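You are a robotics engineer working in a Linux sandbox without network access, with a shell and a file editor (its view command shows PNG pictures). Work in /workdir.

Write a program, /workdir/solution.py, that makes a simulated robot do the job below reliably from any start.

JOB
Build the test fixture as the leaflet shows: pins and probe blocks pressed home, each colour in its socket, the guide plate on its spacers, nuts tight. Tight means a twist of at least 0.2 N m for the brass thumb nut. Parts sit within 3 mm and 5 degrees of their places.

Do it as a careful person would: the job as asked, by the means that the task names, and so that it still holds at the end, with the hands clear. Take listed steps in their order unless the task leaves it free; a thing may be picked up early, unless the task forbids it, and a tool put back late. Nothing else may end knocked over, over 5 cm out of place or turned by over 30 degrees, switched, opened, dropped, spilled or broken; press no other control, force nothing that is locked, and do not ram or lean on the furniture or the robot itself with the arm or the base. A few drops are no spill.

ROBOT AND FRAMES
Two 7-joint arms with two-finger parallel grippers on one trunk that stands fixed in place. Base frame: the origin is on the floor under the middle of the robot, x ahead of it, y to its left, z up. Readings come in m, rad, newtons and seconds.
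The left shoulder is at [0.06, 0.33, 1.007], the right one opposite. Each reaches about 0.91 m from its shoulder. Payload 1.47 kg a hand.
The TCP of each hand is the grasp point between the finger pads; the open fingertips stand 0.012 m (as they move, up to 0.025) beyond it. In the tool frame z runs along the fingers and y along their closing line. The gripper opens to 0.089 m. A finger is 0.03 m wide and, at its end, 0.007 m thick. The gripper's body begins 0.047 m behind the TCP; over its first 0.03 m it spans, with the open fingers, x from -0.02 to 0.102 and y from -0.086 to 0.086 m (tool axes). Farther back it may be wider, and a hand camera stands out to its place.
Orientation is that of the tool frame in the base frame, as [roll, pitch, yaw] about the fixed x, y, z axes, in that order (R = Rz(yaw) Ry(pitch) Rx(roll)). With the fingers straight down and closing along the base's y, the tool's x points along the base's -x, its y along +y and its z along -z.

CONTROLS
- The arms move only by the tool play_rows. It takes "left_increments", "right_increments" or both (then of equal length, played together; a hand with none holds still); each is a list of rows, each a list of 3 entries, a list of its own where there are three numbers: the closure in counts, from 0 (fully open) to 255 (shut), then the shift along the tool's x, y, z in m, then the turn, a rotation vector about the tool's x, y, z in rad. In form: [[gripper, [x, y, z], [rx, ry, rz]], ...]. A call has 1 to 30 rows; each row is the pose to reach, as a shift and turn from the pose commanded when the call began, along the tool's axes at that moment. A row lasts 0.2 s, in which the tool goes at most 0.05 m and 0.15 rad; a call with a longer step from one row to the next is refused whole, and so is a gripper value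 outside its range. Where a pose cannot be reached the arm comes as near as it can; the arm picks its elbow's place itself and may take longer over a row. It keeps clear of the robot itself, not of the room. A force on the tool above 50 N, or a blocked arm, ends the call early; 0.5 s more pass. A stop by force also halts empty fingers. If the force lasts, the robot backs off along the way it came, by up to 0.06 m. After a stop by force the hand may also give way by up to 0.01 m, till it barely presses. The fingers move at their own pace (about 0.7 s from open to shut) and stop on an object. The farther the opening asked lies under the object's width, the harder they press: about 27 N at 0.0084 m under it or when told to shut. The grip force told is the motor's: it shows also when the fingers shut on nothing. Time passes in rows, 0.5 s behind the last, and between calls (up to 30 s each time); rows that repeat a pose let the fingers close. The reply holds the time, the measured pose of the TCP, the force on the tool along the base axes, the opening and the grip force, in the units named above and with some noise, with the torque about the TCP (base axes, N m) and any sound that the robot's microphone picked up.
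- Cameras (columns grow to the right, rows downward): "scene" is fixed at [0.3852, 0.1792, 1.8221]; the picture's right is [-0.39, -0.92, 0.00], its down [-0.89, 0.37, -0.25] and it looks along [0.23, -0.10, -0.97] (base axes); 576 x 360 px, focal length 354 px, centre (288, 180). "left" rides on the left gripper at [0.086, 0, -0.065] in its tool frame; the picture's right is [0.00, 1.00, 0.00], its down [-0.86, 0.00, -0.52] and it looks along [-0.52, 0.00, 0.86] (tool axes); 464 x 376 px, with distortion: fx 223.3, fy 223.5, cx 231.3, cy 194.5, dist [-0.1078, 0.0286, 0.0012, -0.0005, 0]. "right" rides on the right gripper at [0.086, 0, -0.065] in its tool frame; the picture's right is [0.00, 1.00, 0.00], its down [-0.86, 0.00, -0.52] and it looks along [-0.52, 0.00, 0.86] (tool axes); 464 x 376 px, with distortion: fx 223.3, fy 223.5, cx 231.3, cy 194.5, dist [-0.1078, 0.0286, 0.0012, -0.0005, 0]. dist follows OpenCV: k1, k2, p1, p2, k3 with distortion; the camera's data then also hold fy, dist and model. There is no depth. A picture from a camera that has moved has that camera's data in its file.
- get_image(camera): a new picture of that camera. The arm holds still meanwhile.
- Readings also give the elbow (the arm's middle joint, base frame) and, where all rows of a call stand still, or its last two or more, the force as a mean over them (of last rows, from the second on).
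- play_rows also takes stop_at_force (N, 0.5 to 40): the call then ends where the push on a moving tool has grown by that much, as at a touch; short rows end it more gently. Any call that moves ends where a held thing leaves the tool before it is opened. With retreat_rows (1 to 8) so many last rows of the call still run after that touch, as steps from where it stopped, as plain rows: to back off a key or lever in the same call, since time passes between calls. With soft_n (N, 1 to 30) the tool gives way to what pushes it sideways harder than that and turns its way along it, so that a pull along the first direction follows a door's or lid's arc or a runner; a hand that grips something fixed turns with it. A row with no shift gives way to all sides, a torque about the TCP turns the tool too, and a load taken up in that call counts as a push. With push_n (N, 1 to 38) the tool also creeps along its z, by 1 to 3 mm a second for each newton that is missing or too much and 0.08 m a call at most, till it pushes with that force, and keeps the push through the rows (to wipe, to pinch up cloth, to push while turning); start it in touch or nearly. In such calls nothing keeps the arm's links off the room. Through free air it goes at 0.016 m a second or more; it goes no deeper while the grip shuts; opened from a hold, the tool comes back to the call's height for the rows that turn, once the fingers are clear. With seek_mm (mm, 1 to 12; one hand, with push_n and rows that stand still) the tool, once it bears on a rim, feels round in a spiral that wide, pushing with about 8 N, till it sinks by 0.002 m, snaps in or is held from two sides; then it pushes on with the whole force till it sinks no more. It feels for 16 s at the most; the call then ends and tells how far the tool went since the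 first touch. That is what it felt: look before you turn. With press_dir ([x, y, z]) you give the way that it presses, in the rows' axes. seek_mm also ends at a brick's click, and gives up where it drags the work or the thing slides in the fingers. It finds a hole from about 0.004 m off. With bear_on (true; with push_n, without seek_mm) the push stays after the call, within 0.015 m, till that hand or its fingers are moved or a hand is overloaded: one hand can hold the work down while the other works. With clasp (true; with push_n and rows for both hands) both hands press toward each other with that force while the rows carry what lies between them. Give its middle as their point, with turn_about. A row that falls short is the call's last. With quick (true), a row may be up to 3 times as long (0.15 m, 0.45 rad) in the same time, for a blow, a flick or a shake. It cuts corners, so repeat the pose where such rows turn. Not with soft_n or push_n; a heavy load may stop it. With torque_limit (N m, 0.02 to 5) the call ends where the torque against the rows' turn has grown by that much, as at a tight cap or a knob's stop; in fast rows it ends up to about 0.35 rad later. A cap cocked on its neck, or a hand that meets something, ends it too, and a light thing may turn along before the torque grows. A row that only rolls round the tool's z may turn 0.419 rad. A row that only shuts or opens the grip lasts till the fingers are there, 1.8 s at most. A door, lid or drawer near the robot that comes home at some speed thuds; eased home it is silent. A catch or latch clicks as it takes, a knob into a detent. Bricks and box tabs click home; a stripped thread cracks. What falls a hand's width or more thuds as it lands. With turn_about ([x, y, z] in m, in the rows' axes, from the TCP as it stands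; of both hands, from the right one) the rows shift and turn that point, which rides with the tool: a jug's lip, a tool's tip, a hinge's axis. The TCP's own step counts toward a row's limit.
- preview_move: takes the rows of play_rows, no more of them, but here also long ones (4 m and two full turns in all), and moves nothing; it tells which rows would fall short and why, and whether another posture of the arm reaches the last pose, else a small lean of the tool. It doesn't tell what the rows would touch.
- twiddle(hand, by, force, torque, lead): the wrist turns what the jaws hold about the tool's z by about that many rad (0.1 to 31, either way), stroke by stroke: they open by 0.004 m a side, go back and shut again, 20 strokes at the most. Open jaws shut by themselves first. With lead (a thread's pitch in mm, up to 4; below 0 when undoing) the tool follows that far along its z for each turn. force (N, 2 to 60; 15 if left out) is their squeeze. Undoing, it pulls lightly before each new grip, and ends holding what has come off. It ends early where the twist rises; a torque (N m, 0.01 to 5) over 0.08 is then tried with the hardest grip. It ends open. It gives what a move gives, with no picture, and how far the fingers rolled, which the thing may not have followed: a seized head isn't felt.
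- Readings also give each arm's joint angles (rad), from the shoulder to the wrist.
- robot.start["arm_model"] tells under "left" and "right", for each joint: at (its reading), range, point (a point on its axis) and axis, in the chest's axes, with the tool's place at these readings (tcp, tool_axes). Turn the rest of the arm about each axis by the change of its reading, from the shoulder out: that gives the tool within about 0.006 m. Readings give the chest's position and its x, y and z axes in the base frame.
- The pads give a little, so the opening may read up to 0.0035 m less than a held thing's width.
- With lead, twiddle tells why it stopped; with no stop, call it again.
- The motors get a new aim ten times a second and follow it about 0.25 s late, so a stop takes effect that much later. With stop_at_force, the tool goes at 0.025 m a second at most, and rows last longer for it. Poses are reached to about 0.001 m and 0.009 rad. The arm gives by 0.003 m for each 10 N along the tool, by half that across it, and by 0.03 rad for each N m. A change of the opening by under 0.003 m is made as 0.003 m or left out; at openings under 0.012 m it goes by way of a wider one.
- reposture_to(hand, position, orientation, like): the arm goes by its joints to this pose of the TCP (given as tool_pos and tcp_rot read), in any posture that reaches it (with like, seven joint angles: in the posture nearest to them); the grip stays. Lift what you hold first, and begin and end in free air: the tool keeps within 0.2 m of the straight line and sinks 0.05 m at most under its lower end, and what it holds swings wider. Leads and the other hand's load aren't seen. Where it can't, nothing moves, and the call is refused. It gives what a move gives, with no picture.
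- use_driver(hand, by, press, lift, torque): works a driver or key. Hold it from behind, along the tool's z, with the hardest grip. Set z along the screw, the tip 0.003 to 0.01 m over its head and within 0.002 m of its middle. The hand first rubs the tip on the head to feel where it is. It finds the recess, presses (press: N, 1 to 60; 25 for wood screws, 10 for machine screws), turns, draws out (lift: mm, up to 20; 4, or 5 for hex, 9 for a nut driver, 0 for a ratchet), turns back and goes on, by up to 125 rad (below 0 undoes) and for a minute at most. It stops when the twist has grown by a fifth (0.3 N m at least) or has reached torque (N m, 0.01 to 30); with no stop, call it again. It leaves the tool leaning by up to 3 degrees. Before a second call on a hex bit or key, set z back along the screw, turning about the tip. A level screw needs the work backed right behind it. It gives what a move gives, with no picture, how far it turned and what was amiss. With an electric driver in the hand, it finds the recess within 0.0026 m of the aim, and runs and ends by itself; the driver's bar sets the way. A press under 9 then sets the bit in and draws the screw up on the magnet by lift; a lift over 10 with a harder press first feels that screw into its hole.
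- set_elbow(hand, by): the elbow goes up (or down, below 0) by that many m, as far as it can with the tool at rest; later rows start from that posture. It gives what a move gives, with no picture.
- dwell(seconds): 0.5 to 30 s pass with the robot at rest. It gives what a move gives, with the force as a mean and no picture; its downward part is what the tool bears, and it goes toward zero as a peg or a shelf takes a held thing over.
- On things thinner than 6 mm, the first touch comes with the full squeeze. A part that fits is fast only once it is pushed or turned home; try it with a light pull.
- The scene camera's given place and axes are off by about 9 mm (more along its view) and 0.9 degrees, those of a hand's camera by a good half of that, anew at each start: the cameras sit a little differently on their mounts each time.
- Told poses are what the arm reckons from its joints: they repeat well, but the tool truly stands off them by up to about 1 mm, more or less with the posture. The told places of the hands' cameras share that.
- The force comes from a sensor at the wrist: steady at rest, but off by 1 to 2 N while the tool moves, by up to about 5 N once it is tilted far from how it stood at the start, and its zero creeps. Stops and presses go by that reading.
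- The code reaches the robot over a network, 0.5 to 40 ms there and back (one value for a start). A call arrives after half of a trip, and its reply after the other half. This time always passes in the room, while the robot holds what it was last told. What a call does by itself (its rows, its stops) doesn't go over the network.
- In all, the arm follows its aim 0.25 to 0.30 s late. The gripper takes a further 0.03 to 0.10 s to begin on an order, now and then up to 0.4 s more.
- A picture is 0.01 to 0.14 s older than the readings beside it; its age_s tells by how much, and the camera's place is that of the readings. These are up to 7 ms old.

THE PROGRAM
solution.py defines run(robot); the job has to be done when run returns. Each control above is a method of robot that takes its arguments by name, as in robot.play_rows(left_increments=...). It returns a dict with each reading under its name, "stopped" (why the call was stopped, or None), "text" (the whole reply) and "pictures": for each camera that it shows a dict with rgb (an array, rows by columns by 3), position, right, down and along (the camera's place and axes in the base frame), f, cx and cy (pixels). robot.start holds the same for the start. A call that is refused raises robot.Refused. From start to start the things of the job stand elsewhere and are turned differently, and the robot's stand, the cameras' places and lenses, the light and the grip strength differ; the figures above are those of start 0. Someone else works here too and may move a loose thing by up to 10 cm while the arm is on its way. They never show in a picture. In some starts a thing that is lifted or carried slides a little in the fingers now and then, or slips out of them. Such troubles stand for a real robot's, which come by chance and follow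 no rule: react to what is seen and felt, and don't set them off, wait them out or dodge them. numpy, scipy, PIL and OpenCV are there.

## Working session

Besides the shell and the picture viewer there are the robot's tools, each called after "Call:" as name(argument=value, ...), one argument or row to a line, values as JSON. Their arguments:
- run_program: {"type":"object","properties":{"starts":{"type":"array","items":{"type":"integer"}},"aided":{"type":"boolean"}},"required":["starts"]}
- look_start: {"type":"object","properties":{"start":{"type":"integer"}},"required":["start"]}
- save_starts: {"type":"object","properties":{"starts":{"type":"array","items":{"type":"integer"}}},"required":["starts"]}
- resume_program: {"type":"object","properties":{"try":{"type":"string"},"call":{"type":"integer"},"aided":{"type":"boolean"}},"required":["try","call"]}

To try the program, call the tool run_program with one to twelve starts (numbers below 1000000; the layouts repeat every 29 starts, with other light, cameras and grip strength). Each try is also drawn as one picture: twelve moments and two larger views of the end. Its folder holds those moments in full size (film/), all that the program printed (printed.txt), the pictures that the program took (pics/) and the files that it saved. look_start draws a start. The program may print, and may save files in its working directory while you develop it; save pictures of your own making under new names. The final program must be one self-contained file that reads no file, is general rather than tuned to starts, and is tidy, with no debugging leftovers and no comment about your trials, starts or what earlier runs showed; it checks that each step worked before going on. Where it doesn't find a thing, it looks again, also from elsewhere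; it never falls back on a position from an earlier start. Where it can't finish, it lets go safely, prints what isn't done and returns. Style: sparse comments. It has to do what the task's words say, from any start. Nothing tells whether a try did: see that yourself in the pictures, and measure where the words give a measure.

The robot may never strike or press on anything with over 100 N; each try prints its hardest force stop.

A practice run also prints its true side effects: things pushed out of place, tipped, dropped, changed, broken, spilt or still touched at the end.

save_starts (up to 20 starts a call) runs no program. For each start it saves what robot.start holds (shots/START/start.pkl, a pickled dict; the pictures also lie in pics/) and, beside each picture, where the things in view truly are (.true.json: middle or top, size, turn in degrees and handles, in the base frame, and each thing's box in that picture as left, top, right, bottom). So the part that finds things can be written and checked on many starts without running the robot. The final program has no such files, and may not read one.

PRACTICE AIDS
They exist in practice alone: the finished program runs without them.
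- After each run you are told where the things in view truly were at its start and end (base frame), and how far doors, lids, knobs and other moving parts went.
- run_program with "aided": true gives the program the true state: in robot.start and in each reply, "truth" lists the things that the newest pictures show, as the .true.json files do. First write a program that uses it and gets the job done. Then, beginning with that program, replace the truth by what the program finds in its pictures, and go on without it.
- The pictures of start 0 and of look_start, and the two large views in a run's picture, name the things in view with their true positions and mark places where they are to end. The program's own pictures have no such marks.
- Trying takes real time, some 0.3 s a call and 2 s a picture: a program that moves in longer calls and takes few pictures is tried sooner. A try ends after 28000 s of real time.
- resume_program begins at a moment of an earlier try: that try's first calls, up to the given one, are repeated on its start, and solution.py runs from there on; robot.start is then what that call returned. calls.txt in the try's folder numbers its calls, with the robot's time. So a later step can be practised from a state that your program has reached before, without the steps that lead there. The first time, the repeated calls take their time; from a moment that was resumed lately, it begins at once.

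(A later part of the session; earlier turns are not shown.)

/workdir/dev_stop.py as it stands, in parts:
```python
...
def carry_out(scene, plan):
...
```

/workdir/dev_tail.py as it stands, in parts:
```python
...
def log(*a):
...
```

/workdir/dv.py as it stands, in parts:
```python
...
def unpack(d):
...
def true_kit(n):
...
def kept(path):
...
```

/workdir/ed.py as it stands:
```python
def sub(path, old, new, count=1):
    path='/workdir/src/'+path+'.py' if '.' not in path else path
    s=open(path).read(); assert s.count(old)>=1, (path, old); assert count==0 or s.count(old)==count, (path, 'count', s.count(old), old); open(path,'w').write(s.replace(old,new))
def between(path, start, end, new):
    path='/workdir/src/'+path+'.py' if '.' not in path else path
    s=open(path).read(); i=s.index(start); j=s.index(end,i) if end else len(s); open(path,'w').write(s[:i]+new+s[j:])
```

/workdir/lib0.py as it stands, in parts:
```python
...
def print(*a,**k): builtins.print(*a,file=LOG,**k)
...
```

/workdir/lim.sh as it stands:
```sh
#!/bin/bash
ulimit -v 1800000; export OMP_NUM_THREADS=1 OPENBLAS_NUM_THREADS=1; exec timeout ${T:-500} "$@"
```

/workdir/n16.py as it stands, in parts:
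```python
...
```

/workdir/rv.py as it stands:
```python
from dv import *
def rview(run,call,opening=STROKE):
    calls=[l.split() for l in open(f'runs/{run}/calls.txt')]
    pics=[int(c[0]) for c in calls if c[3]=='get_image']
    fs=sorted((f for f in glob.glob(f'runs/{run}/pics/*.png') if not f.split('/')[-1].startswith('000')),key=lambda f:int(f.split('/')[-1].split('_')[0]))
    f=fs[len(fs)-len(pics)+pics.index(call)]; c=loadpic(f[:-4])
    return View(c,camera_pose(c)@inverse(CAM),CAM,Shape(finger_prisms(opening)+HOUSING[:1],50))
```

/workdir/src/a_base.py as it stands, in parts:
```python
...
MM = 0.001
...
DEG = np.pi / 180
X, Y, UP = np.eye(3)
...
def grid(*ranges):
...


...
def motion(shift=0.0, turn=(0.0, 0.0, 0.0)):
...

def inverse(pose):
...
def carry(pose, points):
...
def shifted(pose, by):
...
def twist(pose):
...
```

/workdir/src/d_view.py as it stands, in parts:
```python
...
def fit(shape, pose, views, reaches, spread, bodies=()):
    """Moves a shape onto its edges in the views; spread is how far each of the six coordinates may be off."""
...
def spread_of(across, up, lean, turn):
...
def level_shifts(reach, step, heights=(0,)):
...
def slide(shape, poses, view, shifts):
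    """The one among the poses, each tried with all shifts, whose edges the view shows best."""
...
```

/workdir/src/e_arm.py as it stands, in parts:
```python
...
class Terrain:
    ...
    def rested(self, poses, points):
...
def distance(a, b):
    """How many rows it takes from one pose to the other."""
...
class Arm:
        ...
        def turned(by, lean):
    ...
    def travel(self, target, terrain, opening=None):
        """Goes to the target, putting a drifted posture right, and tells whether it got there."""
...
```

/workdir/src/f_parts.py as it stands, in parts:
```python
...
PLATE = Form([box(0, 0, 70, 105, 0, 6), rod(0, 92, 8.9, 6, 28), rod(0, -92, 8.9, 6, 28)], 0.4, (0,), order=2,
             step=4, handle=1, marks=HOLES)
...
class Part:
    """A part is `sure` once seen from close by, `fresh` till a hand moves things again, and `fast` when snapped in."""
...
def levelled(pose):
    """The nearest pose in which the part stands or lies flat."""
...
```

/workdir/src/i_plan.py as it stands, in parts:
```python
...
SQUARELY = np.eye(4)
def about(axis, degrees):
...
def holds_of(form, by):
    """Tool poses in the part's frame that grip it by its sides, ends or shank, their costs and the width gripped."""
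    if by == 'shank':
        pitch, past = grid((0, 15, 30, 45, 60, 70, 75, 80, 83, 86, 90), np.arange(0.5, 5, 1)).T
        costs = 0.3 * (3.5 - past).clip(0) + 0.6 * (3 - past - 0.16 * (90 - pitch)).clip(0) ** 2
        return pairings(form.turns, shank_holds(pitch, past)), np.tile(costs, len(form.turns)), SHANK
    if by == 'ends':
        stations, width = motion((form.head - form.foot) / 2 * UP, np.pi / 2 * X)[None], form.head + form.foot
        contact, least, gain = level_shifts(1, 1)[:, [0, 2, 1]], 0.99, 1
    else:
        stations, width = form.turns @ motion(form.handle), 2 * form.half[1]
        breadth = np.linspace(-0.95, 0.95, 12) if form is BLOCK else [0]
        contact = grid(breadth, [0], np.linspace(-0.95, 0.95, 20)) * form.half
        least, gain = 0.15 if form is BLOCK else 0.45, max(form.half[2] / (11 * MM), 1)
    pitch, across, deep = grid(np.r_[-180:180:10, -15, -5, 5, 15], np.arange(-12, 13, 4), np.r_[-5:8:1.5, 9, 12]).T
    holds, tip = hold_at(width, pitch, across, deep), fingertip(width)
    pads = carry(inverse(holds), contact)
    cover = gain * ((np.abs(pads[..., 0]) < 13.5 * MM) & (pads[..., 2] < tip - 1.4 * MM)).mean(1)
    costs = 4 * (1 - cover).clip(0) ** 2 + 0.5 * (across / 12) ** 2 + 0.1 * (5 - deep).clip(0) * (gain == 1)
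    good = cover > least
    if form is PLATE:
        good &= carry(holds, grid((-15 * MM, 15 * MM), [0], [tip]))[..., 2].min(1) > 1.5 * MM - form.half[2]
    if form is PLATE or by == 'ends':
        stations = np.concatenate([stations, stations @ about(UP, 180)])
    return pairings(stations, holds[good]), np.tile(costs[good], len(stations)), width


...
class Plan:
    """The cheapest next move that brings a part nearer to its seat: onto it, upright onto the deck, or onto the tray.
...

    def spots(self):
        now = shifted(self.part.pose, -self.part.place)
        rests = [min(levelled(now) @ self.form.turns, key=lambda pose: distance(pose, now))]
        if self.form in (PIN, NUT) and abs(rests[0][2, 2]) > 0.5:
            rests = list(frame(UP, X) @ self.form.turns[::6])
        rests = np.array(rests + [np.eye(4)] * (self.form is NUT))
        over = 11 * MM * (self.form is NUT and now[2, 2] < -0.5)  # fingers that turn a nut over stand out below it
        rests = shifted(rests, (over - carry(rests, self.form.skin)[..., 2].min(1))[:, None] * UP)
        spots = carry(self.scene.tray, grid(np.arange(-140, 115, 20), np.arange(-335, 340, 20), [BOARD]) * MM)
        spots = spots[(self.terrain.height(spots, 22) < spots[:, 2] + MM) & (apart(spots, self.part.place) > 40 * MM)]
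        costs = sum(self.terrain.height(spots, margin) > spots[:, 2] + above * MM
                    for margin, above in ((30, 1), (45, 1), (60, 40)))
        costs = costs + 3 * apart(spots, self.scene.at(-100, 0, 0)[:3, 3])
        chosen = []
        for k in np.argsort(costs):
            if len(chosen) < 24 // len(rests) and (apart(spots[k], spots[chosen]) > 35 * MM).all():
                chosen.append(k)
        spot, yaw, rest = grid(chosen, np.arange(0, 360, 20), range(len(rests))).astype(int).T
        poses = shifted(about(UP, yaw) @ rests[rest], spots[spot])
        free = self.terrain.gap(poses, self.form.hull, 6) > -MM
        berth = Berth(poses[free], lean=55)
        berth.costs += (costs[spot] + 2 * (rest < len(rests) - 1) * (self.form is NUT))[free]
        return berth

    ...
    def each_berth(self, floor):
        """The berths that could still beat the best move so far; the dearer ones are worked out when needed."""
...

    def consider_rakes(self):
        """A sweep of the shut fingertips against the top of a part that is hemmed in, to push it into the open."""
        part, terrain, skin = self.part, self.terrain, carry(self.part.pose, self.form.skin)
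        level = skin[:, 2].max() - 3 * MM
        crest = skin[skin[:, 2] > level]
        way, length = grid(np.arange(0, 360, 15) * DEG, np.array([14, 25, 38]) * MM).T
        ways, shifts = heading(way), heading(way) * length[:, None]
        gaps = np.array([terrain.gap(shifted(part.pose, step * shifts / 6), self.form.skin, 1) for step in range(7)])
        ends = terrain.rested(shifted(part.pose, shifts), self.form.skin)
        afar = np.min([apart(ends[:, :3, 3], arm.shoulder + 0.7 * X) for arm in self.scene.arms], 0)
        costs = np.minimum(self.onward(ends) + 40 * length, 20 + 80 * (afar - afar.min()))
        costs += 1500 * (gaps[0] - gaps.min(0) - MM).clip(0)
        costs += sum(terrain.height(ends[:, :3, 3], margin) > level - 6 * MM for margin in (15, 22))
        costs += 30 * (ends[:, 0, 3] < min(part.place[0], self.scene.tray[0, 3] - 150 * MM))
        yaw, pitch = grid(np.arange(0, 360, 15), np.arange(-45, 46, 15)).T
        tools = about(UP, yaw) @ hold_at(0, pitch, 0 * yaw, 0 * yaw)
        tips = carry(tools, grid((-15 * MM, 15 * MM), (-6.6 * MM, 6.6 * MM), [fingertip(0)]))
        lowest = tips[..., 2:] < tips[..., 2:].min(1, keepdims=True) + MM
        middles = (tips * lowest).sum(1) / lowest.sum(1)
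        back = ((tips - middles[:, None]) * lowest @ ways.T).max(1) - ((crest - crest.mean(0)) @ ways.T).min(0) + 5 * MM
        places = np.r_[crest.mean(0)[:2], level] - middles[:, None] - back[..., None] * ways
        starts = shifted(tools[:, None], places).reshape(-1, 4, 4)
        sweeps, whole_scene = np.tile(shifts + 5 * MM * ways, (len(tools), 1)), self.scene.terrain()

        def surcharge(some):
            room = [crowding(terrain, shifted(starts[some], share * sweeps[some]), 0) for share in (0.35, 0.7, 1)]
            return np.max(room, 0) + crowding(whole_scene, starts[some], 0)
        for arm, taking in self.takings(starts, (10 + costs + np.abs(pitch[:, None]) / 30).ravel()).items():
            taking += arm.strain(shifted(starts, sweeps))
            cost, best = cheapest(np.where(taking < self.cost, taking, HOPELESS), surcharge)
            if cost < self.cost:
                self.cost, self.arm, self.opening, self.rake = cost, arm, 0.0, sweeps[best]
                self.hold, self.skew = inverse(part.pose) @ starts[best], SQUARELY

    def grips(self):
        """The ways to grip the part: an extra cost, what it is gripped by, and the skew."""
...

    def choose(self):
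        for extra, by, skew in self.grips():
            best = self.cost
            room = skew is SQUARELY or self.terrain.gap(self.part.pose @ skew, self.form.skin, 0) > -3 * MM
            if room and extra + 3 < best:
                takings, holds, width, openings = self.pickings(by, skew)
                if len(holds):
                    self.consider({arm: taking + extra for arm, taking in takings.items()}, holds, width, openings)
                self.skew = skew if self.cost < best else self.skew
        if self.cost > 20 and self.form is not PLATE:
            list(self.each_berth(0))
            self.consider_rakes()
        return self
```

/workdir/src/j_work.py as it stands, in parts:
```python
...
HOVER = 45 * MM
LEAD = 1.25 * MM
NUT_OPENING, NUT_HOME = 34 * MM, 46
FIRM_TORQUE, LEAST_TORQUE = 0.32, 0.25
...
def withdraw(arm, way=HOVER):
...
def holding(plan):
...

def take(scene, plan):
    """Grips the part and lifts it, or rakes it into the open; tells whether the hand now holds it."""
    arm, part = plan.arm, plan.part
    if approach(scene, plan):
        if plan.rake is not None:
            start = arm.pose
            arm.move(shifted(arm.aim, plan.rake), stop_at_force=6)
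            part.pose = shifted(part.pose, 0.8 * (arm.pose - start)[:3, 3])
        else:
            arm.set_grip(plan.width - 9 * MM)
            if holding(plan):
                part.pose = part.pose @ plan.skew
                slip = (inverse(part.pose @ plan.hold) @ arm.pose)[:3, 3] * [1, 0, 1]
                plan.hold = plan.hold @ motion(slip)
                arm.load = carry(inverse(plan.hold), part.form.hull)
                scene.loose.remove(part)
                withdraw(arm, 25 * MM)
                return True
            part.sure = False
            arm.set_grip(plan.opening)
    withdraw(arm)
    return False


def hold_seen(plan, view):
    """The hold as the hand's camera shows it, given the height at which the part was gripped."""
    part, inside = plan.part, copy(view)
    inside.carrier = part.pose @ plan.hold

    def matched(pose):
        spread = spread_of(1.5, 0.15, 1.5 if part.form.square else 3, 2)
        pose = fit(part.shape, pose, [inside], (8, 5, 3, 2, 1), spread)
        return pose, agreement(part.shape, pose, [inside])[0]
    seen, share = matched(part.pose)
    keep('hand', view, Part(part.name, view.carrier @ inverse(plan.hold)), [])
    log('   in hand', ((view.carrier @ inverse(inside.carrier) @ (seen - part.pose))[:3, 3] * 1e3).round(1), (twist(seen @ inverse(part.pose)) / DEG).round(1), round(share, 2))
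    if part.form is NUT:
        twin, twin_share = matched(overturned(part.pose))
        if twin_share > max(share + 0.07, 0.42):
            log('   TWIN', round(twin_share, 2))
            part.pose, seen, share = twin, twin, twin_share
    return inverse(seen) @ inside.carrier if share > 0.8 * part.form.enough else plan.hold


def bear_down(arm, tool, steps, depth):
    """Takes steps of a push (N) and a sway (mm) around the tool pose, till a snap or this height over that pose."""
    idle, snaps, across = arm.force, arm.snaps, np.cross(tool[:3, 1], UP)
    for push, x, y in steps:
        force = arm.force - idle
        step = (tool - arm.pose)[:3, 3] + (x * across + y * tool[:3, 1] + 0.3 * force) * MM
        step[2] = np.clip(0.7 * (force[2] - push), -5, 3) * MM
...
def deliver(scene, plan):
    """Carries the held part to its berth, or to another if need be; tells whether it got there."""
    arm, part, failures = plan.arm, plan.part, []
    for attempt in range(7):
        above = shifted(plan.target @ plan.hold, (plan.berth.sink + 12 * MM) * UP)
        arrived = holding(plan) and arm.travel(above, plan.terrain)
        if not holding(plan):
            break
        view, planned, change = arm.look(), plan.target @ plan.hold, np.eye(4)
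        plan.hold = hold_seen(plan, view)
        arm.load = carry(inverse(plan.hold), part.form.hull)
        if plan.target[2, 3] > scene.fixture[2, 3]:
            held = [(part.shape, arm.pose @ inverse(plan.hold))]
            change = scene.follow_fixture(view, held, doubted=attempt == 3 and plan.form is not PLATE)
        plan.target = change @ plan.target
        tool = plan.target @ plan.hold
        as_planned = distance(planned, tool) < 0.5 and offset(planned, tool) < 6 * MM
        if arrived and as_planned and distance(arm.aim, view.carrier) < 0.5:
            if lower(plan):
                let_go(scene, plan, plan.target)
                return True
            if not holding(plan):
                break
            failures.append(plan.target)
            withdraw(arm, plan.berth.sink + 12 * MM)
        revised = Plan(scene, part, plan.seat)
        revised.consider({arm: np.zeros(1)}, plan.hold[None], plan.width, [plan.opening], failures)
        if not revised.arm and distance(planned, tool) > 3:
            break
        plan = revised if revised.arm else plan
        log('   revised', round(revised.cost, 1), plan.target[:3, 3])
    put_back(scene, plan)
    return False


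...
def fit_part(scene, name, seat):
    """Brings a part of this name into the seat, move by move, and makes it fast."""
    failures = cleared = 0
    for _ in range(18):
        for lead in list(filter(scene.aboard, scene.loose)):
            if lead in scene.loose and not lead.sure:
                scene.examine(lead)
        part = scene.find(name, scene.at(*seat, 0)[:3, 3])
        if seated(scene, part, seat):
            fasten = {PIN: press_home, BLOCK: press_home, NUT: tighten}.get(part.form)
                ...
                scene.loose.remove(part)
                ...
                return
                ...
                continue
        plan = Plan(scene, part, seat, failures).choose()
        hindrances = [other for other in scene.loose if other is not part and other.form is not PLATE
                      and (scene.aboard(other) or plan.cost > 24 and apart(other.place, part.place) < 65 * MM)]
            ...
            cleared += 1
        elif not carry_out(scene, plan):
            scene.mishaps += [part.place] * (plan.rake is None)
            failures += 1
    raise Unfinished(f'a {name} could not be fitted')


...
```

View /workdir/v/a.png

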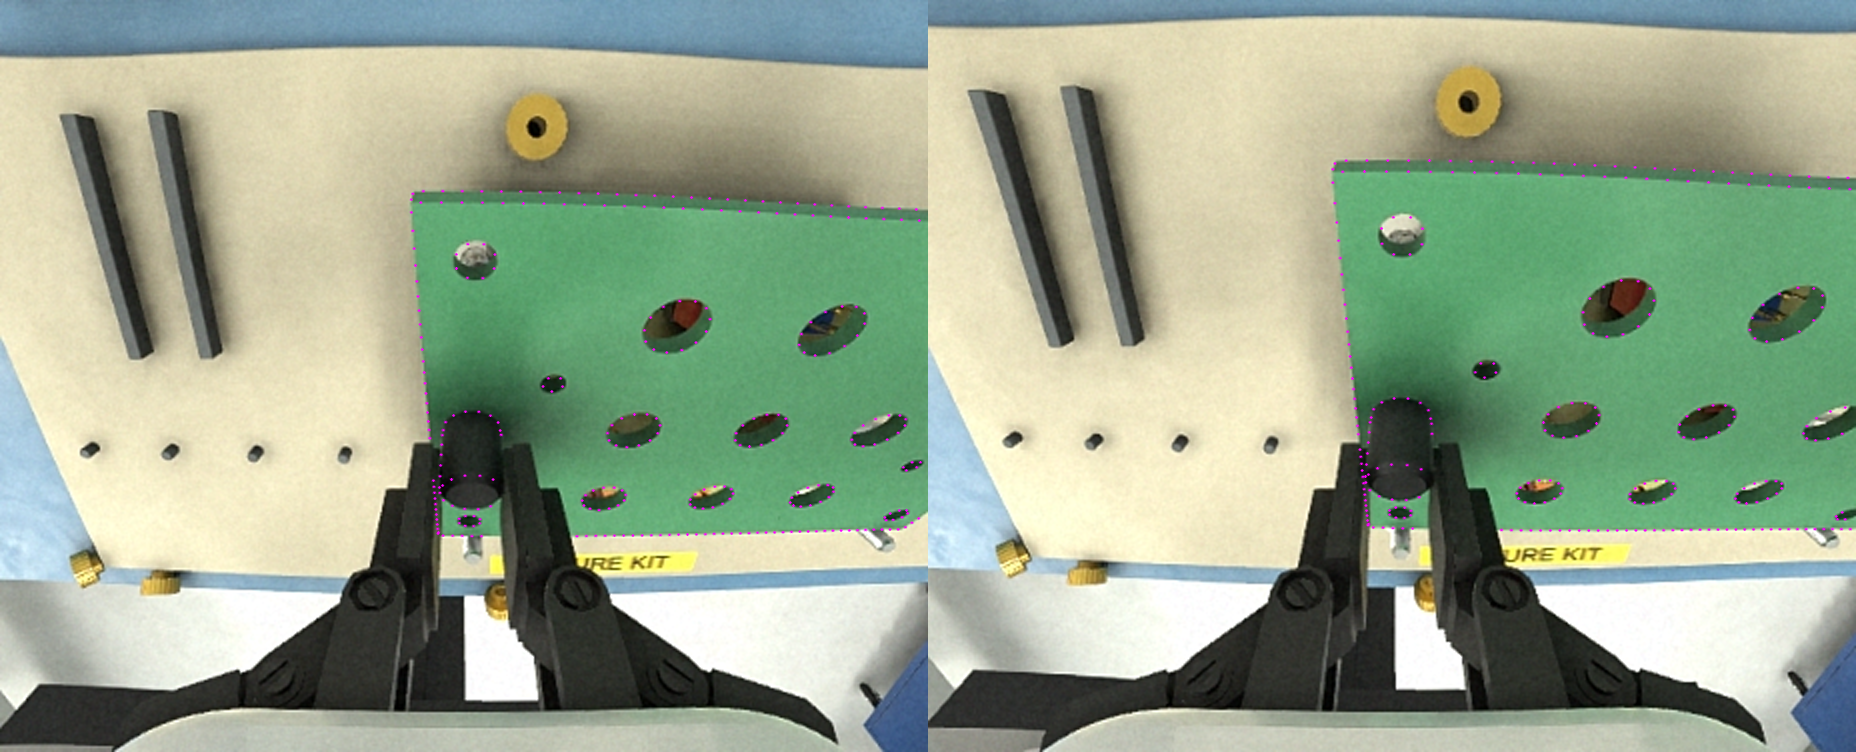

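```bash
cd /workdir && cat > e6.py <<'E'
from ed import *
sub('j_work','''                plan.hold = plan.hold @ motion(slip)
                arm.load = carry(inverse(plan.hold), part.form.hull)
''','''                grasp(plan, plan.hold @ motion(slip))
''')
sub('j_work','''def take(scene, plan):
''','''def swung(pose, tool, degrees):
    """The poses of a held part that has turned between the pads by these angles."""
    pads = tool @ motion(15 * MM * UP)
    return pads @ about(Y, np.array(degrees)) @ inverse(pads) @ pose


def grasp(plan, hold):
    """Notes the hold and the room that the load needs; the plate would reach far down if it turned in the fingers."""
    poses = swung(inverse(hold), SQUARELY, [0, -SWING, SWING] if plan.form is PLATE else [0])
    plan.hold, plan.arm.load = hold, carry(poses, plan.form.hull).reshape(-1, 3)


def take(scene, plan):
''')
sub('j_work','''LEAD = 1.25 * MM
''','''SWING = 25
LEAD = 1.25 * MM
''')
sub('j_work','''    def matched(pose):
        spread = spread_of(1.5, 0.15, 1.5 if part.form.square else 3, 2)
        pose = fit(''','''    def matched(pose, spread=spread_of(1.5, 0.15, 1.5 if part.form.square else 3, 2)):
        pose = fit(''')
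sub('j_work','''            part.pose, seen, share = twin, twin, twin_share
''','''            part.pose, seen, share = twin, twin, twin_share
    if part.form is PLATE:
        shifts = level_shifts(9, 3, (-9, -6, -3, 0, 3))
        guesses = [slide(part.shape, turned(pose, (-12, -6, 0, 6, 12)), inside, shifts)
                   for pose in swung(part.pose, inside.carrier, range(-36, 37, 4))]
        other, other_share = max((matched(guess, spread_of(3, 3, 3, 3)) for guess in guesses), key=lambda m: m[1])
        log('   wide', ((other - part.pose)[:3, 3] * 1e3).round(1), (twist(other @ inverse(part.pose)) / DEG).round(1), round(other_share, 2))
        if other_share > share + 0.12:
            seen, share = other, other_share
''')
sub('j_work','''    """The hold as the hand's camera shows it, given the height at which the part was gripped."""''',
 '''    """The hold as the hand's camera shows it. Only the plate is large enough to show how far it has slid down."""''')
sub('j_work','''        above = shifted(plan.target @ plan.hold, (plan.berth.sink + 12 * MM) * UP)
        arrived = holding(plan) and arm.travel(above, plan.terrain)
''','''        height = plan.berth.sink + (HOVER if plan.form is PLATE else 12 * MM)
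        arrived = holding(plan) and arm.travel(shifted(plan.target @ plan.hold, height * UP), plan.terrain)
''')
sub('j_work','''        plan.hold = hold_seen(plan, view)
        arm.load = carry(inverse(plan.hold), part.form.hull)
''','''        grasp(plan, hold_seen(plan, view))
''')
sub('j_work','''            withdraw(arm, plan.berth.sink + 12 * MM)
''','''            withdraw(arm, height)
''')
sub('j_work','''        if not revised.arm and distance(planned, tool) > 3:
''','''        if not revised.arm and distance(planned, tool) > (1 if plan.form is PLATE else 3):
''')
sub('j_work','''    failures = cleared = 0
    for _ in range(18):
''','''    failures = cleared = rakes = 0
    for _ in range(30):
''')
sub('j_work','''Plan(scene, part, seat, failures).choose()
        hindrances''','''Plan(scene, part, seat, failures + rakes // 3).choose()
        hindrances''')
sub('j_work','''        elif not carry_out(scene, plan):
            scene.mishaps += [part.place] * (plan.rake is None)
            failures += 1
''','''        elif plan.rake is not None:
            carry_out(scene, plan)
            rakes += 1
        elif not carry_out(scene, plan):
            scene.mishaps.append(part.place)
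            failures += 1
''')
sub('i_plan','''    def consider_rakes(self):
        """A sweep of the shut fingertips against the top of a part that is hemmed in, to push it into the open."""
        part, terrain, skin = self.part, self.terrain, carry(self.part.pose, self.form.skin)
        level = skin[:, 2].max() - 3 * MM
''','''    def consider_rakes(self, depth, extra):
        """A sweep of the shut fingertips, this far under the top of a hemmed-in part, that pushes it into the open."""
        part, terrain, skin = self.part, self.terrain, carry(self.part.pose, self.form.skin)
        level = skin[:, 2].max() - depth
''')
sub('i_plan','20 + 80 * (afar - afar.min()))','20 + 150 * (afar - afar.min()))')
sub('i_plan','''> level - 6 * MM for margin''','''> level + depth - 9 * MM for margin''')
sub('i_plan','''(10 + costs + np.abs''','''(extra + costs + np.abs''')
sub('i_plan','''    def choose(self):
        for extra, by, skew in self.grips():''','''    def consider_grips(self):
        for extra, by, skew in self.grips():''')
sub('i_plan','''        if self.cost > 20 and self.form is not PLATE:
            list(self.each_berth(0))
            self.consider_rakes()
''','''
    def choose(self):
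        self.consider_grips()
        if self.cost > 20 and self.form is not PLATE:
            rest = self.terrain.rested(self.flat(self.part.pose), self.form.skin)
            if not self.arm and distance(rest, self.part.pose) < 1 and abs(rest - self.part.pose)[2, 3] < 3 * MM:
                self.part.pose = rest
                self.consider_grips()
        if self.cost > 20 and self.form is not PLATE:
            list(self.each_berth(0))
            self.consider_rakes(7 * MM, 9)
            self.consider_rakes(3 * MM, 12)
''')
sub('i_plan','''    def spots(self):
        now = shifted(self.part.pose, -self.part.place)
        rests = [min(levelled(now) @ self.form.turns, key=lambda pose: distance(pose, now))]
''','''    def flat(self, now):
        return min(levelled(now) @ self.form.turns, key=lambda pose: distance(pose, now))

    def spots(self):
        now = shifted(self.part.pose, -self.part.place)
        rests = [self.flat(now)]
''')
sub('i_plan','np.r_[-5:8:1.5, 9, 12]).T','np.r_[-5:8:1.5, 9, 12, [3] * (by == "ends")]).T')
E
python3 e6.py; grep -n "3\] \* (by" src/i_plan.py; cat dev_tail.py | head -120; grep -h -A0 "in hand" runs/044_start*/printed.txt | wc -l
```

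```text
47:    pitch, across, deep = grid(np.r_[-180:180:10, -15, -5, 5, 15], np.arange(-12, 13, 4), np.r_[-5:8:1.5, 9, 12, [3] * (by == "ends")]).T
import pickle as _pickle, time as _time, traceback as _tb, zlib as _zlib
np.set_printoptions(precision=4, suppress=True, linewidth=200, legacy='1.25')
_LOG = open('log.txt', 'a'); _KEPT = open('kept.pkl', 'ab'); _SPY = [None]
def log(*a):
    print(*a, file=_LOG); _LOG.flush()
class Spy:
    def __init__(s, robot, n=0):
        s._r = robot; s.start = robot.start; s.Refused = robot.Refused; s.n = n; s.truth = robot.start.get('truth'); s.t0 = _time.time(); s.t = 0; _SPY[0] = s
    def __getattr__(s, name):
        f = getattr(s._r, name)
        def call(**kw):
            try: r = f(**kw)
            except s.Refused as e:
                log('  REFUSED', name, e); raise
            s.n += 1; s.t = r.get('t', s.t)
            if r.get('truth'): s.truth = r['truth']
            hand = kw.get('hand') or kw.get('camera') or ('left' if 'left_increments' in kw else 'right')
            short = ' '.join(str(len(v)) if 'increments' in k else f'{k}={np.round(v, 2) if not isinstance(v, str) else v}' for k, v in kw.items() if k not in ('hand', 'camera'))
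            if name == 'get_image': log(f'  #{s.n} pic {hand}'); return r
            log(f"  #{s.n} t={s.t:.0f} {hand[0]} {name[:4]} {short} p={r.get(hand + '_tool_pos')} op={r.get(hand + '_opening')} F={r.get(hand + '_contact_force')} q={np.round(r.get(hand + '_joint angles', 0), 1).tolist()}", (r.get('stopped') or '')[:170], r.get('heard') or '')
            return r
        return call
def pack(view, truth=None):
    return dict(rgb=view.rgb.astype(np.uint8), carrier=view.carrier, focal=view.focal, centre=view.centre, dist=view.dist, mount=view.mount,
                fingers=view.fingers and view.fingers.prisms, truth=truth)
def _named(bodies):
    names = {FIXTURE: 'FIXTURE', TRAY: 'TRAY', LEAFLET: 'LEAFLET', PLATE.shape: 'PLATE.shape', PIN.shape: 'PIN.shape', BLOCK.shape: 'BLOCK.shape', NUT.shape: 'NUT.shape', SPACER.shape: 'SPACER.shape'}
    return [(names[s], p) for s, p in bodies]
def keep(tag, view, part, bodies):
    s = _SPY[0]; near = [t for t in s.truth or [] if np.linalg.norm(t['centre'] - part.place) < .025 and part.name.split()[0] in t['name']]
    _pickle.dump(dict(tag=tag, n=s.n, view=pack(view, s.truth), name=part.name, pose=part.pose, bodies=_named(bodies)), _KEPT); _KEPT.flush()
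    if near:
        mid = carry(part.pose, np.array([[0, 0, (part.form.head - part.form.foot) / 2]]))[0]
        log('      truth', tag, ((near[0]['centre'] - mid) * 1e3).round(1), 'tilt', near[0]['tilt'], 'vs', round(float(np.degrees(np.arccos(part.pose[2, 2].clip(-1, 1))))))
def snapshot(scene, tag):
    s = _SPY[0]; parts = lambda ps: [(p.name, p.pose, p.share, p.sure, p.fresh) for p in ps]
    state = dict(n=s.n, fixture=scene.fixture, tray=scene.tray, leaflet=scene.leaflet, colours=scene.colours, clutter=scene.clutter, clear=scene.clear, loose=parts(scene.loose), fitted=parts(scene.fitted),
                 arms=[{k: v for k, v in vars(a).items() if k not in ('robot', 'reply')} for a in scene.arms])
    open(f'snap_{tag}.pkl', 'wb').write(_zlib.compress(_pickle.dumps(state), 1)); log(f'== {tag} call {s.n} t={s.t:.0f} real={_time.time() - s.t0:.0f}')
def restore(path, robot):
    d = _pickle.loads(_zlib.decompress(open(path, 'rb').read())); scene = Scene.__new__(Scene); scene.robot = robot; scene.arms = []
    for a in d.pop('arms'):
        arm = Arm.__new__(Arm); vars(arm).update(a); arm.robot = robot; arm.snaps = 0; scene.arms.append(arm)
    for k in ('loose', 'fitted'):
        ps = []
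        for name, pose, share, sure, fresh in d[k]:
            p = Part(name, pose, share); p.sure, p.fresh = sure, fresh; ps.append(p)
        d[k] = ps
    n = d.pop('n'); vars(scene).update(d); scene.mishaps = []; scene.caution = 1
    if hasattr(robot, 'n'): robot.n = n
    return scene
def describe(P, full=True):
    if P.arm is None: return 'NONE'
    hd = P.hold; g = inverse(hd)[:3, 3]; al = np.degrees(np.arccos(-hd[2, 2].clip(-1, 1))) * np.sign(hd[2, 0] + 1e-9); w = P.width or P.opening - .006
    kind = 'RAKE' if P.rake is not None else 'G' if P.berth.home else 'R' if P.berth.lean < 1 else 'S'
    return f"{P.arm.name[0]}{kind}{P.cost:.1f}" + 'END' * bool(abs(hd[2, 1]) > .9 and P.rake is None) + (f'skew{np.degrees(np.linalg.norm(twist(P.skew))):.0f}' if distance(P.skew, np.eye(4)) > .1 else '') + (f"[a{al:.0f} x{g[0]*1e3:.0f} d{(fingertip(w)-g[2])*1e3:.0f}{'t' if P.opening < w + .008 else ''}]" if full else '')
0
```

```bash
cd /workdir && cat > e7.py <<'E'
from ed import *
sub('j_work','''def swung(pose, tool, degrees):
    """The poses of a held part that has turned between the pads by these angles."""
    pads = tool @ motion(15 * MM * UP)
    return pads @ about(Y, np.array(degrees)) @ inverse(pads) @ pose
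''','''def swung(pose, tool, tilts, spins=(0,)):
    """The poses of a held part that has turned between the pads, by degrees about the closing line and the fingers."""
    pads = tool @ motion(15 * MM * UP)
    return pads @ motion(0, grid([0], tilts, spins) * DEG) @ inverse(pads) @ pose
''')
sub('j_work','''        guesses = [slide(part.shape, turned(pose, (-12, -6, 0, 6, 12)), inside, shifts)
                   for pose in swung(part.pose, inside.carrier, range(-36, 37, 4))]
''','''        guesses = [slide(part.shape, swung(part.pose, inside.carrier, [tilt], range(-15, 16, 5)), inside, shifts)
                   for tilt in range(-36, 37, 4)]
''')
sub('j_work','[0, -SWING, SWING] if','(0, -25, 25) if')
sub('j_work','SWING = 25\n','')
sub('i_plan','''    pitch, across, deep = grid(np.r_[-180:180:10, -15, -5, 5, 15], np.arange(-12, 13, 4), np.r_[-5:8:1.5, 9, 12, [3] * (by == "ends")]).T
''','''    depths = np.r_[-5:8:1.5, 9, 12, [3] * (by == 'ends')]
    pitch, across, deep = grid(np.r_[-180:180:10, -15, -5, 5, 15], np.arange(-12, 13, 4), depths).T
''')
E
python3 e7.py
cat > n19.py <<'E'
from rv import *
import dv
def log(*a): print(*a)
dv.log=log
class P: pass
kit=true_kit(202)
for call in (784,795):
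    v=rview('045_start202',call,.018); t=v.carrier
    g0=kit.copy(); g0[:3,3]=(t@motion([0,0,.0257]))[:3,3]-[0,.092,.017]
    p=P(); p.part=Part('plate',g0); p.hold=inverse(g0)@t; t0=time.time(); h=hold_seen(p,v); print('   ->',distance(p.hold,h),time.time()-t0)
for f in sorted(glob.glob('runs/04[234]_start*/kept.pkl')):
    for d in kept(f):
        if d['tag']=='hand' and d['name']=='plate':
            v=unpack(d['view']); p=P(); p.part=Part('plate',d['pose']); p.hold=inverse(d['pose'])@v.carrier; print(f); h=hold_seen(p,v)
E
T=400 ./lim.sh python3 n19.py
```

```text
   in hand [ 2.5 -2.  -0. ] [-0.3 -0.6  0.3] 0.35
   wide [ 9.6 -2.8 -5.9] [ -0.7 -20.1   0.4] 0.79
   -> 2.6013016882031854 1.7525596618652344
   in hand [-0.1 -1.4 -0. ] [ 0.5 -0.6  0.7] 0.08
   wide [15.3 -3.  -1.3] [ -1.8 -19.5   0.7] 0.78
   -> 2.5388777656248496 1.5233244895935059
runs/042_start120/kept.pkl
   in hand [-0.2 -0.  -0.2] [-0.   0.1 -0.1] 0.79
   wide [-0.4  0.  -0.6] [ 0.1  0.3 -0.1] 0.8
runs/042_start121/kept.pkl
   in hand [ 1.6  1.  -0.2] [ 0.5 -1.   0.7] 0.7
   wide [ 0.9  0.1 -1.4] [ 0.4 -0.4  0.6] 0.79
runs/042_start122/kept.pkl
   in hand [ 1.   0.7 -0.2] [ 0.4 -1.2  0.5] 0.66
   wide [ 0.2 -0.  -1.6] [ 0.7 -0.3  0.2] 0.76
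runs/042_start125/kept.pkl
   in hand [-0.4  0.1 -0.2] [ 0.4 -0.7  0.1] 0.76
   wide [-0.5 -0.  -0.5] [ 0.4 -0.4  0.2] 0.77
runs/042_start133/kept.pkl
   in hand [ 0.7 -0.2 -0.1] [-0.4  1.1  0.7] 0.62
   wide [ 0.5  0.  -2.2] [ 0.8 -0.4  0.2] 0.75
runs/042_start136/kept.pkl
   in hand [ 0.7  0.9 -0.2] [ 0.8 -1.   0. ] 0.64
   wide [ 0.   0.2 -1.6] [ 0.9 -0.2 -0.2] 0.75
runs/043_start126/kept.pkl
   in hand [ 0.4  0.6 -0.3] [ 0.5 -0.7  0.4] 0.77
   wide [-0.1  0.1 -1.3] [ 0.4 -0.1  0.3] 0.83
runs/043_start128/kept.pkl
   in hand [ 0.4  0.7 -0.1] [ 0.5 -1.2  0.4] 0.63
   wide [-0.7  0.1 -1.8] [ 0.8 -0.4 -0.1] 0.79
runs/043_start130/kept.pkl
   in hand [ 0.2  0.3 -0.3] [ 0.8 -0.7 -0.1] 0.75
   wide [ 0.   0.1 -0.9] [ 0.7 -0.3 -0.1] 0.78
runs/043_start132/kept.pkl
   in hand [ 0.4  0.6 -0.2] [ 0.6 -0.4  0.3] 0.66
   wide [-0.3 -0.  -1.5] [0.6 0.4 0.2] 0.73
runs/043_start135/kept.pkl
   in hand [ 1.   0.6 -0.1] [ 0.3 -0.6  0.7] 0.69
   wide [-0.1 -0.1 -1.6] [0.6 0.2 0.3] 0.79
runs/043_start138/kept.pkl
   in hand [ 0.6  0.3 -0.2] [ 0.8 -0.   0.3] 0.72
   wide [ 0.3  0.2 -0.9] [0.8 0.4 0.3] 0.77
runs/043_start138/kept.pkl
   in hand [2.9 0.6 0. ] [-0.8 -0.3  1.6] 0.3
   wide [ 3.9  1.6 -7.6] [ 4.3 -1.   2.1] 0.77
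runs/043_start138/kept.pkl
   in hand [ 0.9  0.5 -0.2] [ 1.2 -0.8  2.4] 0.55
   wide [-0.2  0.5 -2. ] [1.3 0.3 2.5] 0.75
runs/043_start138/kept.pkl
   in hand [ 0.5  1.  -0.1] [ 0.9 -0.9  1.9] 0.57
   wide [-0.7  0.2 -1.6] [ 0.9 -0.1  1.7] 0.76
runs/043_start138/kept.pkl
   in hand [ 0.4  0.3 -0.3] [ 0.7 -0.1  1.7] 0.74
   wide [ 0.1  0.2 -0.9] [0.8 0.3 1.8] 0.78
runs/043_start138/kept.pkl
   in hand [ 0.9  0.7 -0.1] [ 1.2 -0.8  2.3] 0.54
   wide [-0.4  0.4 -2. ] [1.3 0.3 2.3] 0.76
runs/043_start138/kept.pkl
   in hand [ 0.9 -0.   0.1] [-0.9  1.3  1.5] 0.45
   wide [ 1.8 -0.4 -0. ] [-0.7 -4.   1.4] 0.74
runs/043_start138/kept.pkl
   in hand [ 1.2  1.1 -0.2] [ 1.2 -1.3  2.1] 0.53
   wide [-0.2  0.4 -2.2] [ 1.4 -0.2  1.9] 0.75
runs/043_start138/kept.pkl
   in hand [ 1.  -0.5 -0. ] [-0.8  1.1  1.4] 0.43
   wide [ 1.2 -0.9 -0.2] [-0.7 -4.8  0.8] 0.75
runs/043_start138/kept.pkl
   in hand [-1.1 -0.2 -0.1] [-0.2 -1.2 -0.7] 0.39
   wide [-1.3 -0.3 -0.4] [ 0.2 -5.7 -1.6] 0.72
runs/043_start138/kept.pkl
   in hand [-0.3  0.1 -0. ] [ 0.1  1.4 -0. ] 0.46
   wide [-0.4 -0.1 -0.5] [ 0.5 -3.1 -0.7] 0.75
runs/043_start138/kept.pkl
   in hand [-0.8 -0.1  0. ] [ 0.1 -0.3 -0.5] 0.41
   wide [-0.9 -0.2 -0. ] [ 0.2 -4.6 -1.2] 0.71
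runs/043_start138/kept.pkl
   in hand [-0.2  0.  -0. ] [-0.  -0.2 -0.1] 0.39
   wide [-0.4 -0.1 -0.3] [ 0.3 -4.5 -0.9] 0.73
runs/043_start138/kept.pkl
   in hand [-0.3  0.  -0. ] [ 0.1  0.5 -0.1] 0.41
   wide [-0.4 -0.1 -0.1] [ 0.2 -3.8 -0.8] 0.73
runs/043_start138/kept.pkl
   in hand [0.  0.1 0.1] [ 0.7  0.9 -1.4] 0.74
   wide [0.1 0.1 0.3] [ 0.7  0.9 -1.5] 0.75
runs/043_start138/kept.pkl
   in hand [-0.2  0.  -0. ] [ 0.  -3.  -0.4] 0.72
   wide [-0.2  0.  -0. ] [ 0.1 -3.  -0.4] 0.72
runs/043_start138/kept.pkl
   in hand [ 1.1  0.  -0.1] [-0.1 -0.8  0.6] 0.72
   wide [ 1.1  0.  -0.2] [-0.  -0.8  0.6] 0.71
runs/043_start138/kept.pkl
   in hand [ 0.3  1.3 -0.1] [ 1.2 -0.6  1.9] 0.53
   wide [-1.1  0.4 -1.8] [1.2 0.1 1.8] 0.73
runs/043_start138/kept.pkl
   in hand [ 0.2 -0.3 -0. ] [-0.3  1.5  0.6] 0.36
   wide [ 0.7 -0.9 -1.1] [-0.1 -5.4  0.4] 0.76
runs/043_start138/kept.pkl
   in hand [-1.  -0.1  0. ] [ 0.1  1.2 -0.1] 0.07
   wide [-8.  -0.2 -2. ] [  0.6 -10.8  -6.4] 0.75
runs/043_start138/kept.pkl
   in hand [ 0.3 -0.2  0. ] [ 0.1 -0.9 -0.1] 0.06
   wide [-21.9   1.6   1.6] [ -0.3   4.1 -12.9] 0.8
runs/043_start138/kept.pkl
   in hand [ 0.1 -0.6 -0. ] [ 0.1 -0.6  0.3] 0.06
   wide [-23.3   2.2   1.7] [ -0.2   3.7 -13.8] 0.8
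runs/043_start138/kept.pkl
   in hand [-0.3 -0.7  0. ] [ 0.2 -0.1  0.2] 0.07
   wide [-22.9   2.    2.3] [ -0.3   4.2 -13.4] 0.79
runs/043_start138/kept.pkl
   in hand [-0.1 -0.5  0. ] [0.4 0.3 0.4] 0.07
   wide [-23.    1.9   2.7] [ -0.3   4.  -13.5] 0.8
runs/043_start138/kept.pkl
   in hand [ 1.  -0.7 -0.3] [-0.6 -1.1 -0.4] 0.79
   wide [ 0.6 -0.3 -1.2] [-0.6 -0.6 -0.4] 0.81
runs/043_start138/kept.pkl
   in hand [-1.8  0.2 -0. ] [-1.3 -0.2 -0.8] 0.22
   wide [-4.5 -0.2 -7. ] [ 1.   2.4 -2.6] 0.81
runs/043_start138/kept.pkl
   in hand [-1.2 -1.5  0. ] [0.4 2.1 0.3] 0.25
   wide [-8.9 -0.4 -6.6] [-1.2  5.9  4.6] 0.82
runs/043_start138/kept.pkl
   in hand [ 0.5 -0.  -0. ] [0.1 0.7 0.5] 0.15
   wide [11.6  0.5 -6.1] [ 0.9 -3.7  7.1] 0.82
runs/043_start138/kept.pkl
   in hand [-1.7  0.2 -0. ] [ 1.6 -0.5  1.1] 0.19
   wide [-15.9  -1.2  -5.7] [-0.7  0.9 10.1] 0.85
runs/043_start138/kept.pkl
   in hand [ 1.1 -0.3  0. ] [-1.3 -1.2  0.4] 0.16
   wide [13.8  0.7 -4.8] [0.9 2.4 9.2] 0.84
runs/043_start138/kept.pkl
   in hand [-0.5  0.5  0. ] [-0.6  1.1  0.5] 0.14
   wide [-16.3  -1.3  -2.5] [-0.3  4.2 10.2] 0.83
runs/043_start138/kept.pkl
   in hand [ 0.9  0.7 -0.2] [ 0.8 -1.1  0.2] 0.75
   wide [ 0.3 -0.1 -1.5] [ 0.8 -0.2 -0. ] 0.85
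runs/043_start138/kept.pkl
   in hand [ 0.4 -0.9 -0.1] [-0.7 -1.5  0.4] 0.47
   wide [ 0.5 -0.8 -1. ] [-0.1 -6.5 -0.1] 0.81
runs/043_start138/kept.pkl
   in hand [-0.  -1.7 -0. ] [-0.4 -2.2 -0.1] 0.18
   wide [-8.2  0.5 -2.3] [ 1.1 -6.9 -6.4] 0.8
runs/043_start138/kept.pkl
   in hand [-0.4 -1.4  0. ] [-0.3  0.2 -0.5] 0.14
   wide [-20.3   2.1   0.4] [  0.4   2.8 -13. ] 0.86
runs/043_start138/kept.pkl
   in hand [-0.9 -1.   0. ] [-0.3 -0.2 -0.8] 0.13
   wide [-20.6   2.4   0.4] [  0.4   2.1 -13.4] 0.84
runs/043_start138/kept.pkl
   in hand [-0.  -1.1  0. ] [-0.6 -0.1 -0.4] 0.14
   wide [-20.2   2.3   0.1] [  0.5   2.3 -13.2] 0.84
runs/043_start138/kept.pkl
   in hand [-0.4 -0.7  0. ] [-0.4 -0.  -0.6] 0.14
   wide [-20.4   2.3   0.4] [  0.4   2.1 -13.4] 0.84
runs/043_start138/kept.pkl
   in hand [ 0.5  0.5 -0.3] [ 1.  -0.3 -0.1] 0.74
   wide [ 0.1 -0.  -1.3] [ 1.   0.4 -0.1] 0.79
runs/043_start138/kept.pkl
   in hand [ 0.2 -0.7 -0.1] [-0.6 -1.7  0.4] 0.46
   wide [ 0.9 -0.6 -0.6] [-0.1 -6.5 -0.1] 0.78
runs/043_start139/kept.pkl
   in hand [ 0.9  0.3 -0.3] [ 0.6 -0.7  0.5] 0.74
   wide [ 0.4 -0.1 -1.3] [ 0.6 -0.   0.4] 0.81
runs/043_start140/kept.pkl
   in hand [-0.   0.2 -0.3] [ 0.5 -1.   0.2] 0.71
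   wide [-0.2  0.1 -1. ] [ 0.6 -0.4  0.2] 0.77
runs/043_start141/kept.pkl
   in hand [-0.5  0.1 -0.3] [ 0.8 -0.8 -0.1] 0.79
   wide [-0.5 -0.1 -1.2] [ 0.8 -0.  -0.2] 0.85
runs/043_start142/kept.pkl
   in hand [ 0.1  0.5 -0.3] [ 0.5 -0.8 -0. ] 0.73
   wide [-0.3  0.2 -1.3] [ 0.5 -0.1 -0.1] 0.78
runs/043_start143/kept.pkl
   in hand [ 0.6  0.5 -0.2] [ 0.7 -0.9  0.3] 0.71
   wide [ 0.5  0.1 -1.2] [ 0.7 -0.2  0.2] 0.77
runs/043_start144/kept.pkl
   in hand [-0.1  0.1 -0.1] [-0.7  0.2 -0.1] 0.64
   wide [-0.1  0.3 -2.1] [ 0.9 -0.1 -0.1] 0.83
runs/044_start150/kept.pkl
   in hand [-0.3  0.2 -0.3] [ 0.4 -0.2  0. ] 0.73
   wide [-0.5  0.  -0.9] [0.4 0.3 0.1] 0.76
runs/044_start153/kept.pkl
   in hand [-0.2  0.2 -0.1] [ 0.4 -0.  -0.2] 0.82
   wide [-0.3  0.2 -0.3] [ 0.4  0.1 -0.2] 0.83
runs/044_start156/kept.pkl
   in hand [ 0.3  0.8 -0.3] [ 0.9 -1.   0.3] 0.71
   wide [ 0.   0.1 -1.8] [1.1 0.2 0.1] 0.84
runs/044_start160/kept.pkl
   in hand [ 0.9  1.  -0.2] [ 0.6 -0.7  0.4] 0.69
   wide [-0.1  0.2 -1.5] [ 0.8  0.  -0. ] 0.81
runs/044_start163/kept.pkl
   in hand [ 1.   1.1 -0.2] [ 0.8 -1.4  0.4] 0.62
   wide [-0.   0.3 -2.1] [ 0.9 -0.2  0.1] 0.8
runs/044_start167/kept.pkl
   in hand [ 0.6  1.1 -0.2] [ 0.6 -0.9  0.2] 0.65
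   wide [-0.4  0.4 -1.8] [ 0.8  0.1 -0.1] 0.8
```

```bash
cd /workdir && T=400 ./lim.sh python3 n16.py
```

```text
0 0 0 rR10.6END[a90 x-12 d3] None 1.3
-0.5 0 0 rR10.6END[a90 x-12 d3] None 1.0
-1 0 0 rR10.6END[a90 x-12 d3] None 0.9
-1.5 0 0 rR10.7END[a90 x-12 d3] None 0.8
0 3 0 rR10.8END[a90 x-12 d3] None 0.9
0 -3 0 rR10.7END[a90 x-12 d3] None 1.2
0 6 0 rR10.6END[a90 x-12 d3] None 1.6
0 -6 0 rR10.6END[a90 x-12 d3] None 2.0
0 10 0 rRAKE30.9[a-96 x-16 d-1t] [-0.   -0.04  0.  ] 1.5
0 -10 0 rRAKE31.2[a79 x-8 d-6t] [ 0.01 -0.04  0.  ] 1.6
0 0 15 rR10.8END[a90 x-12 d4] None 1.0
0 0 -15 rR12.0END[a90 x-12 d3] None 1.0
0 0 30 rR11.1END[a90 x-12 d4] None 1.0
0 0 -30 rR13.9skew30[a-60 x-8 d2] None 0.9
0 0 45 rR13.2skew30[a120 x-8 d2] None 0.9
0 0 -45 rR11.9skew15[a-60 x-8 d2] None 0.9
0 0 90 rR6.7[a120 x-8 d2] None 0.3
[140.14   7.92  40.59] [[ 0.87 -0.    0.5 ]
 [-0.   -1.    0.  ]
 [ 0.5  -0.   -0.87]]
```

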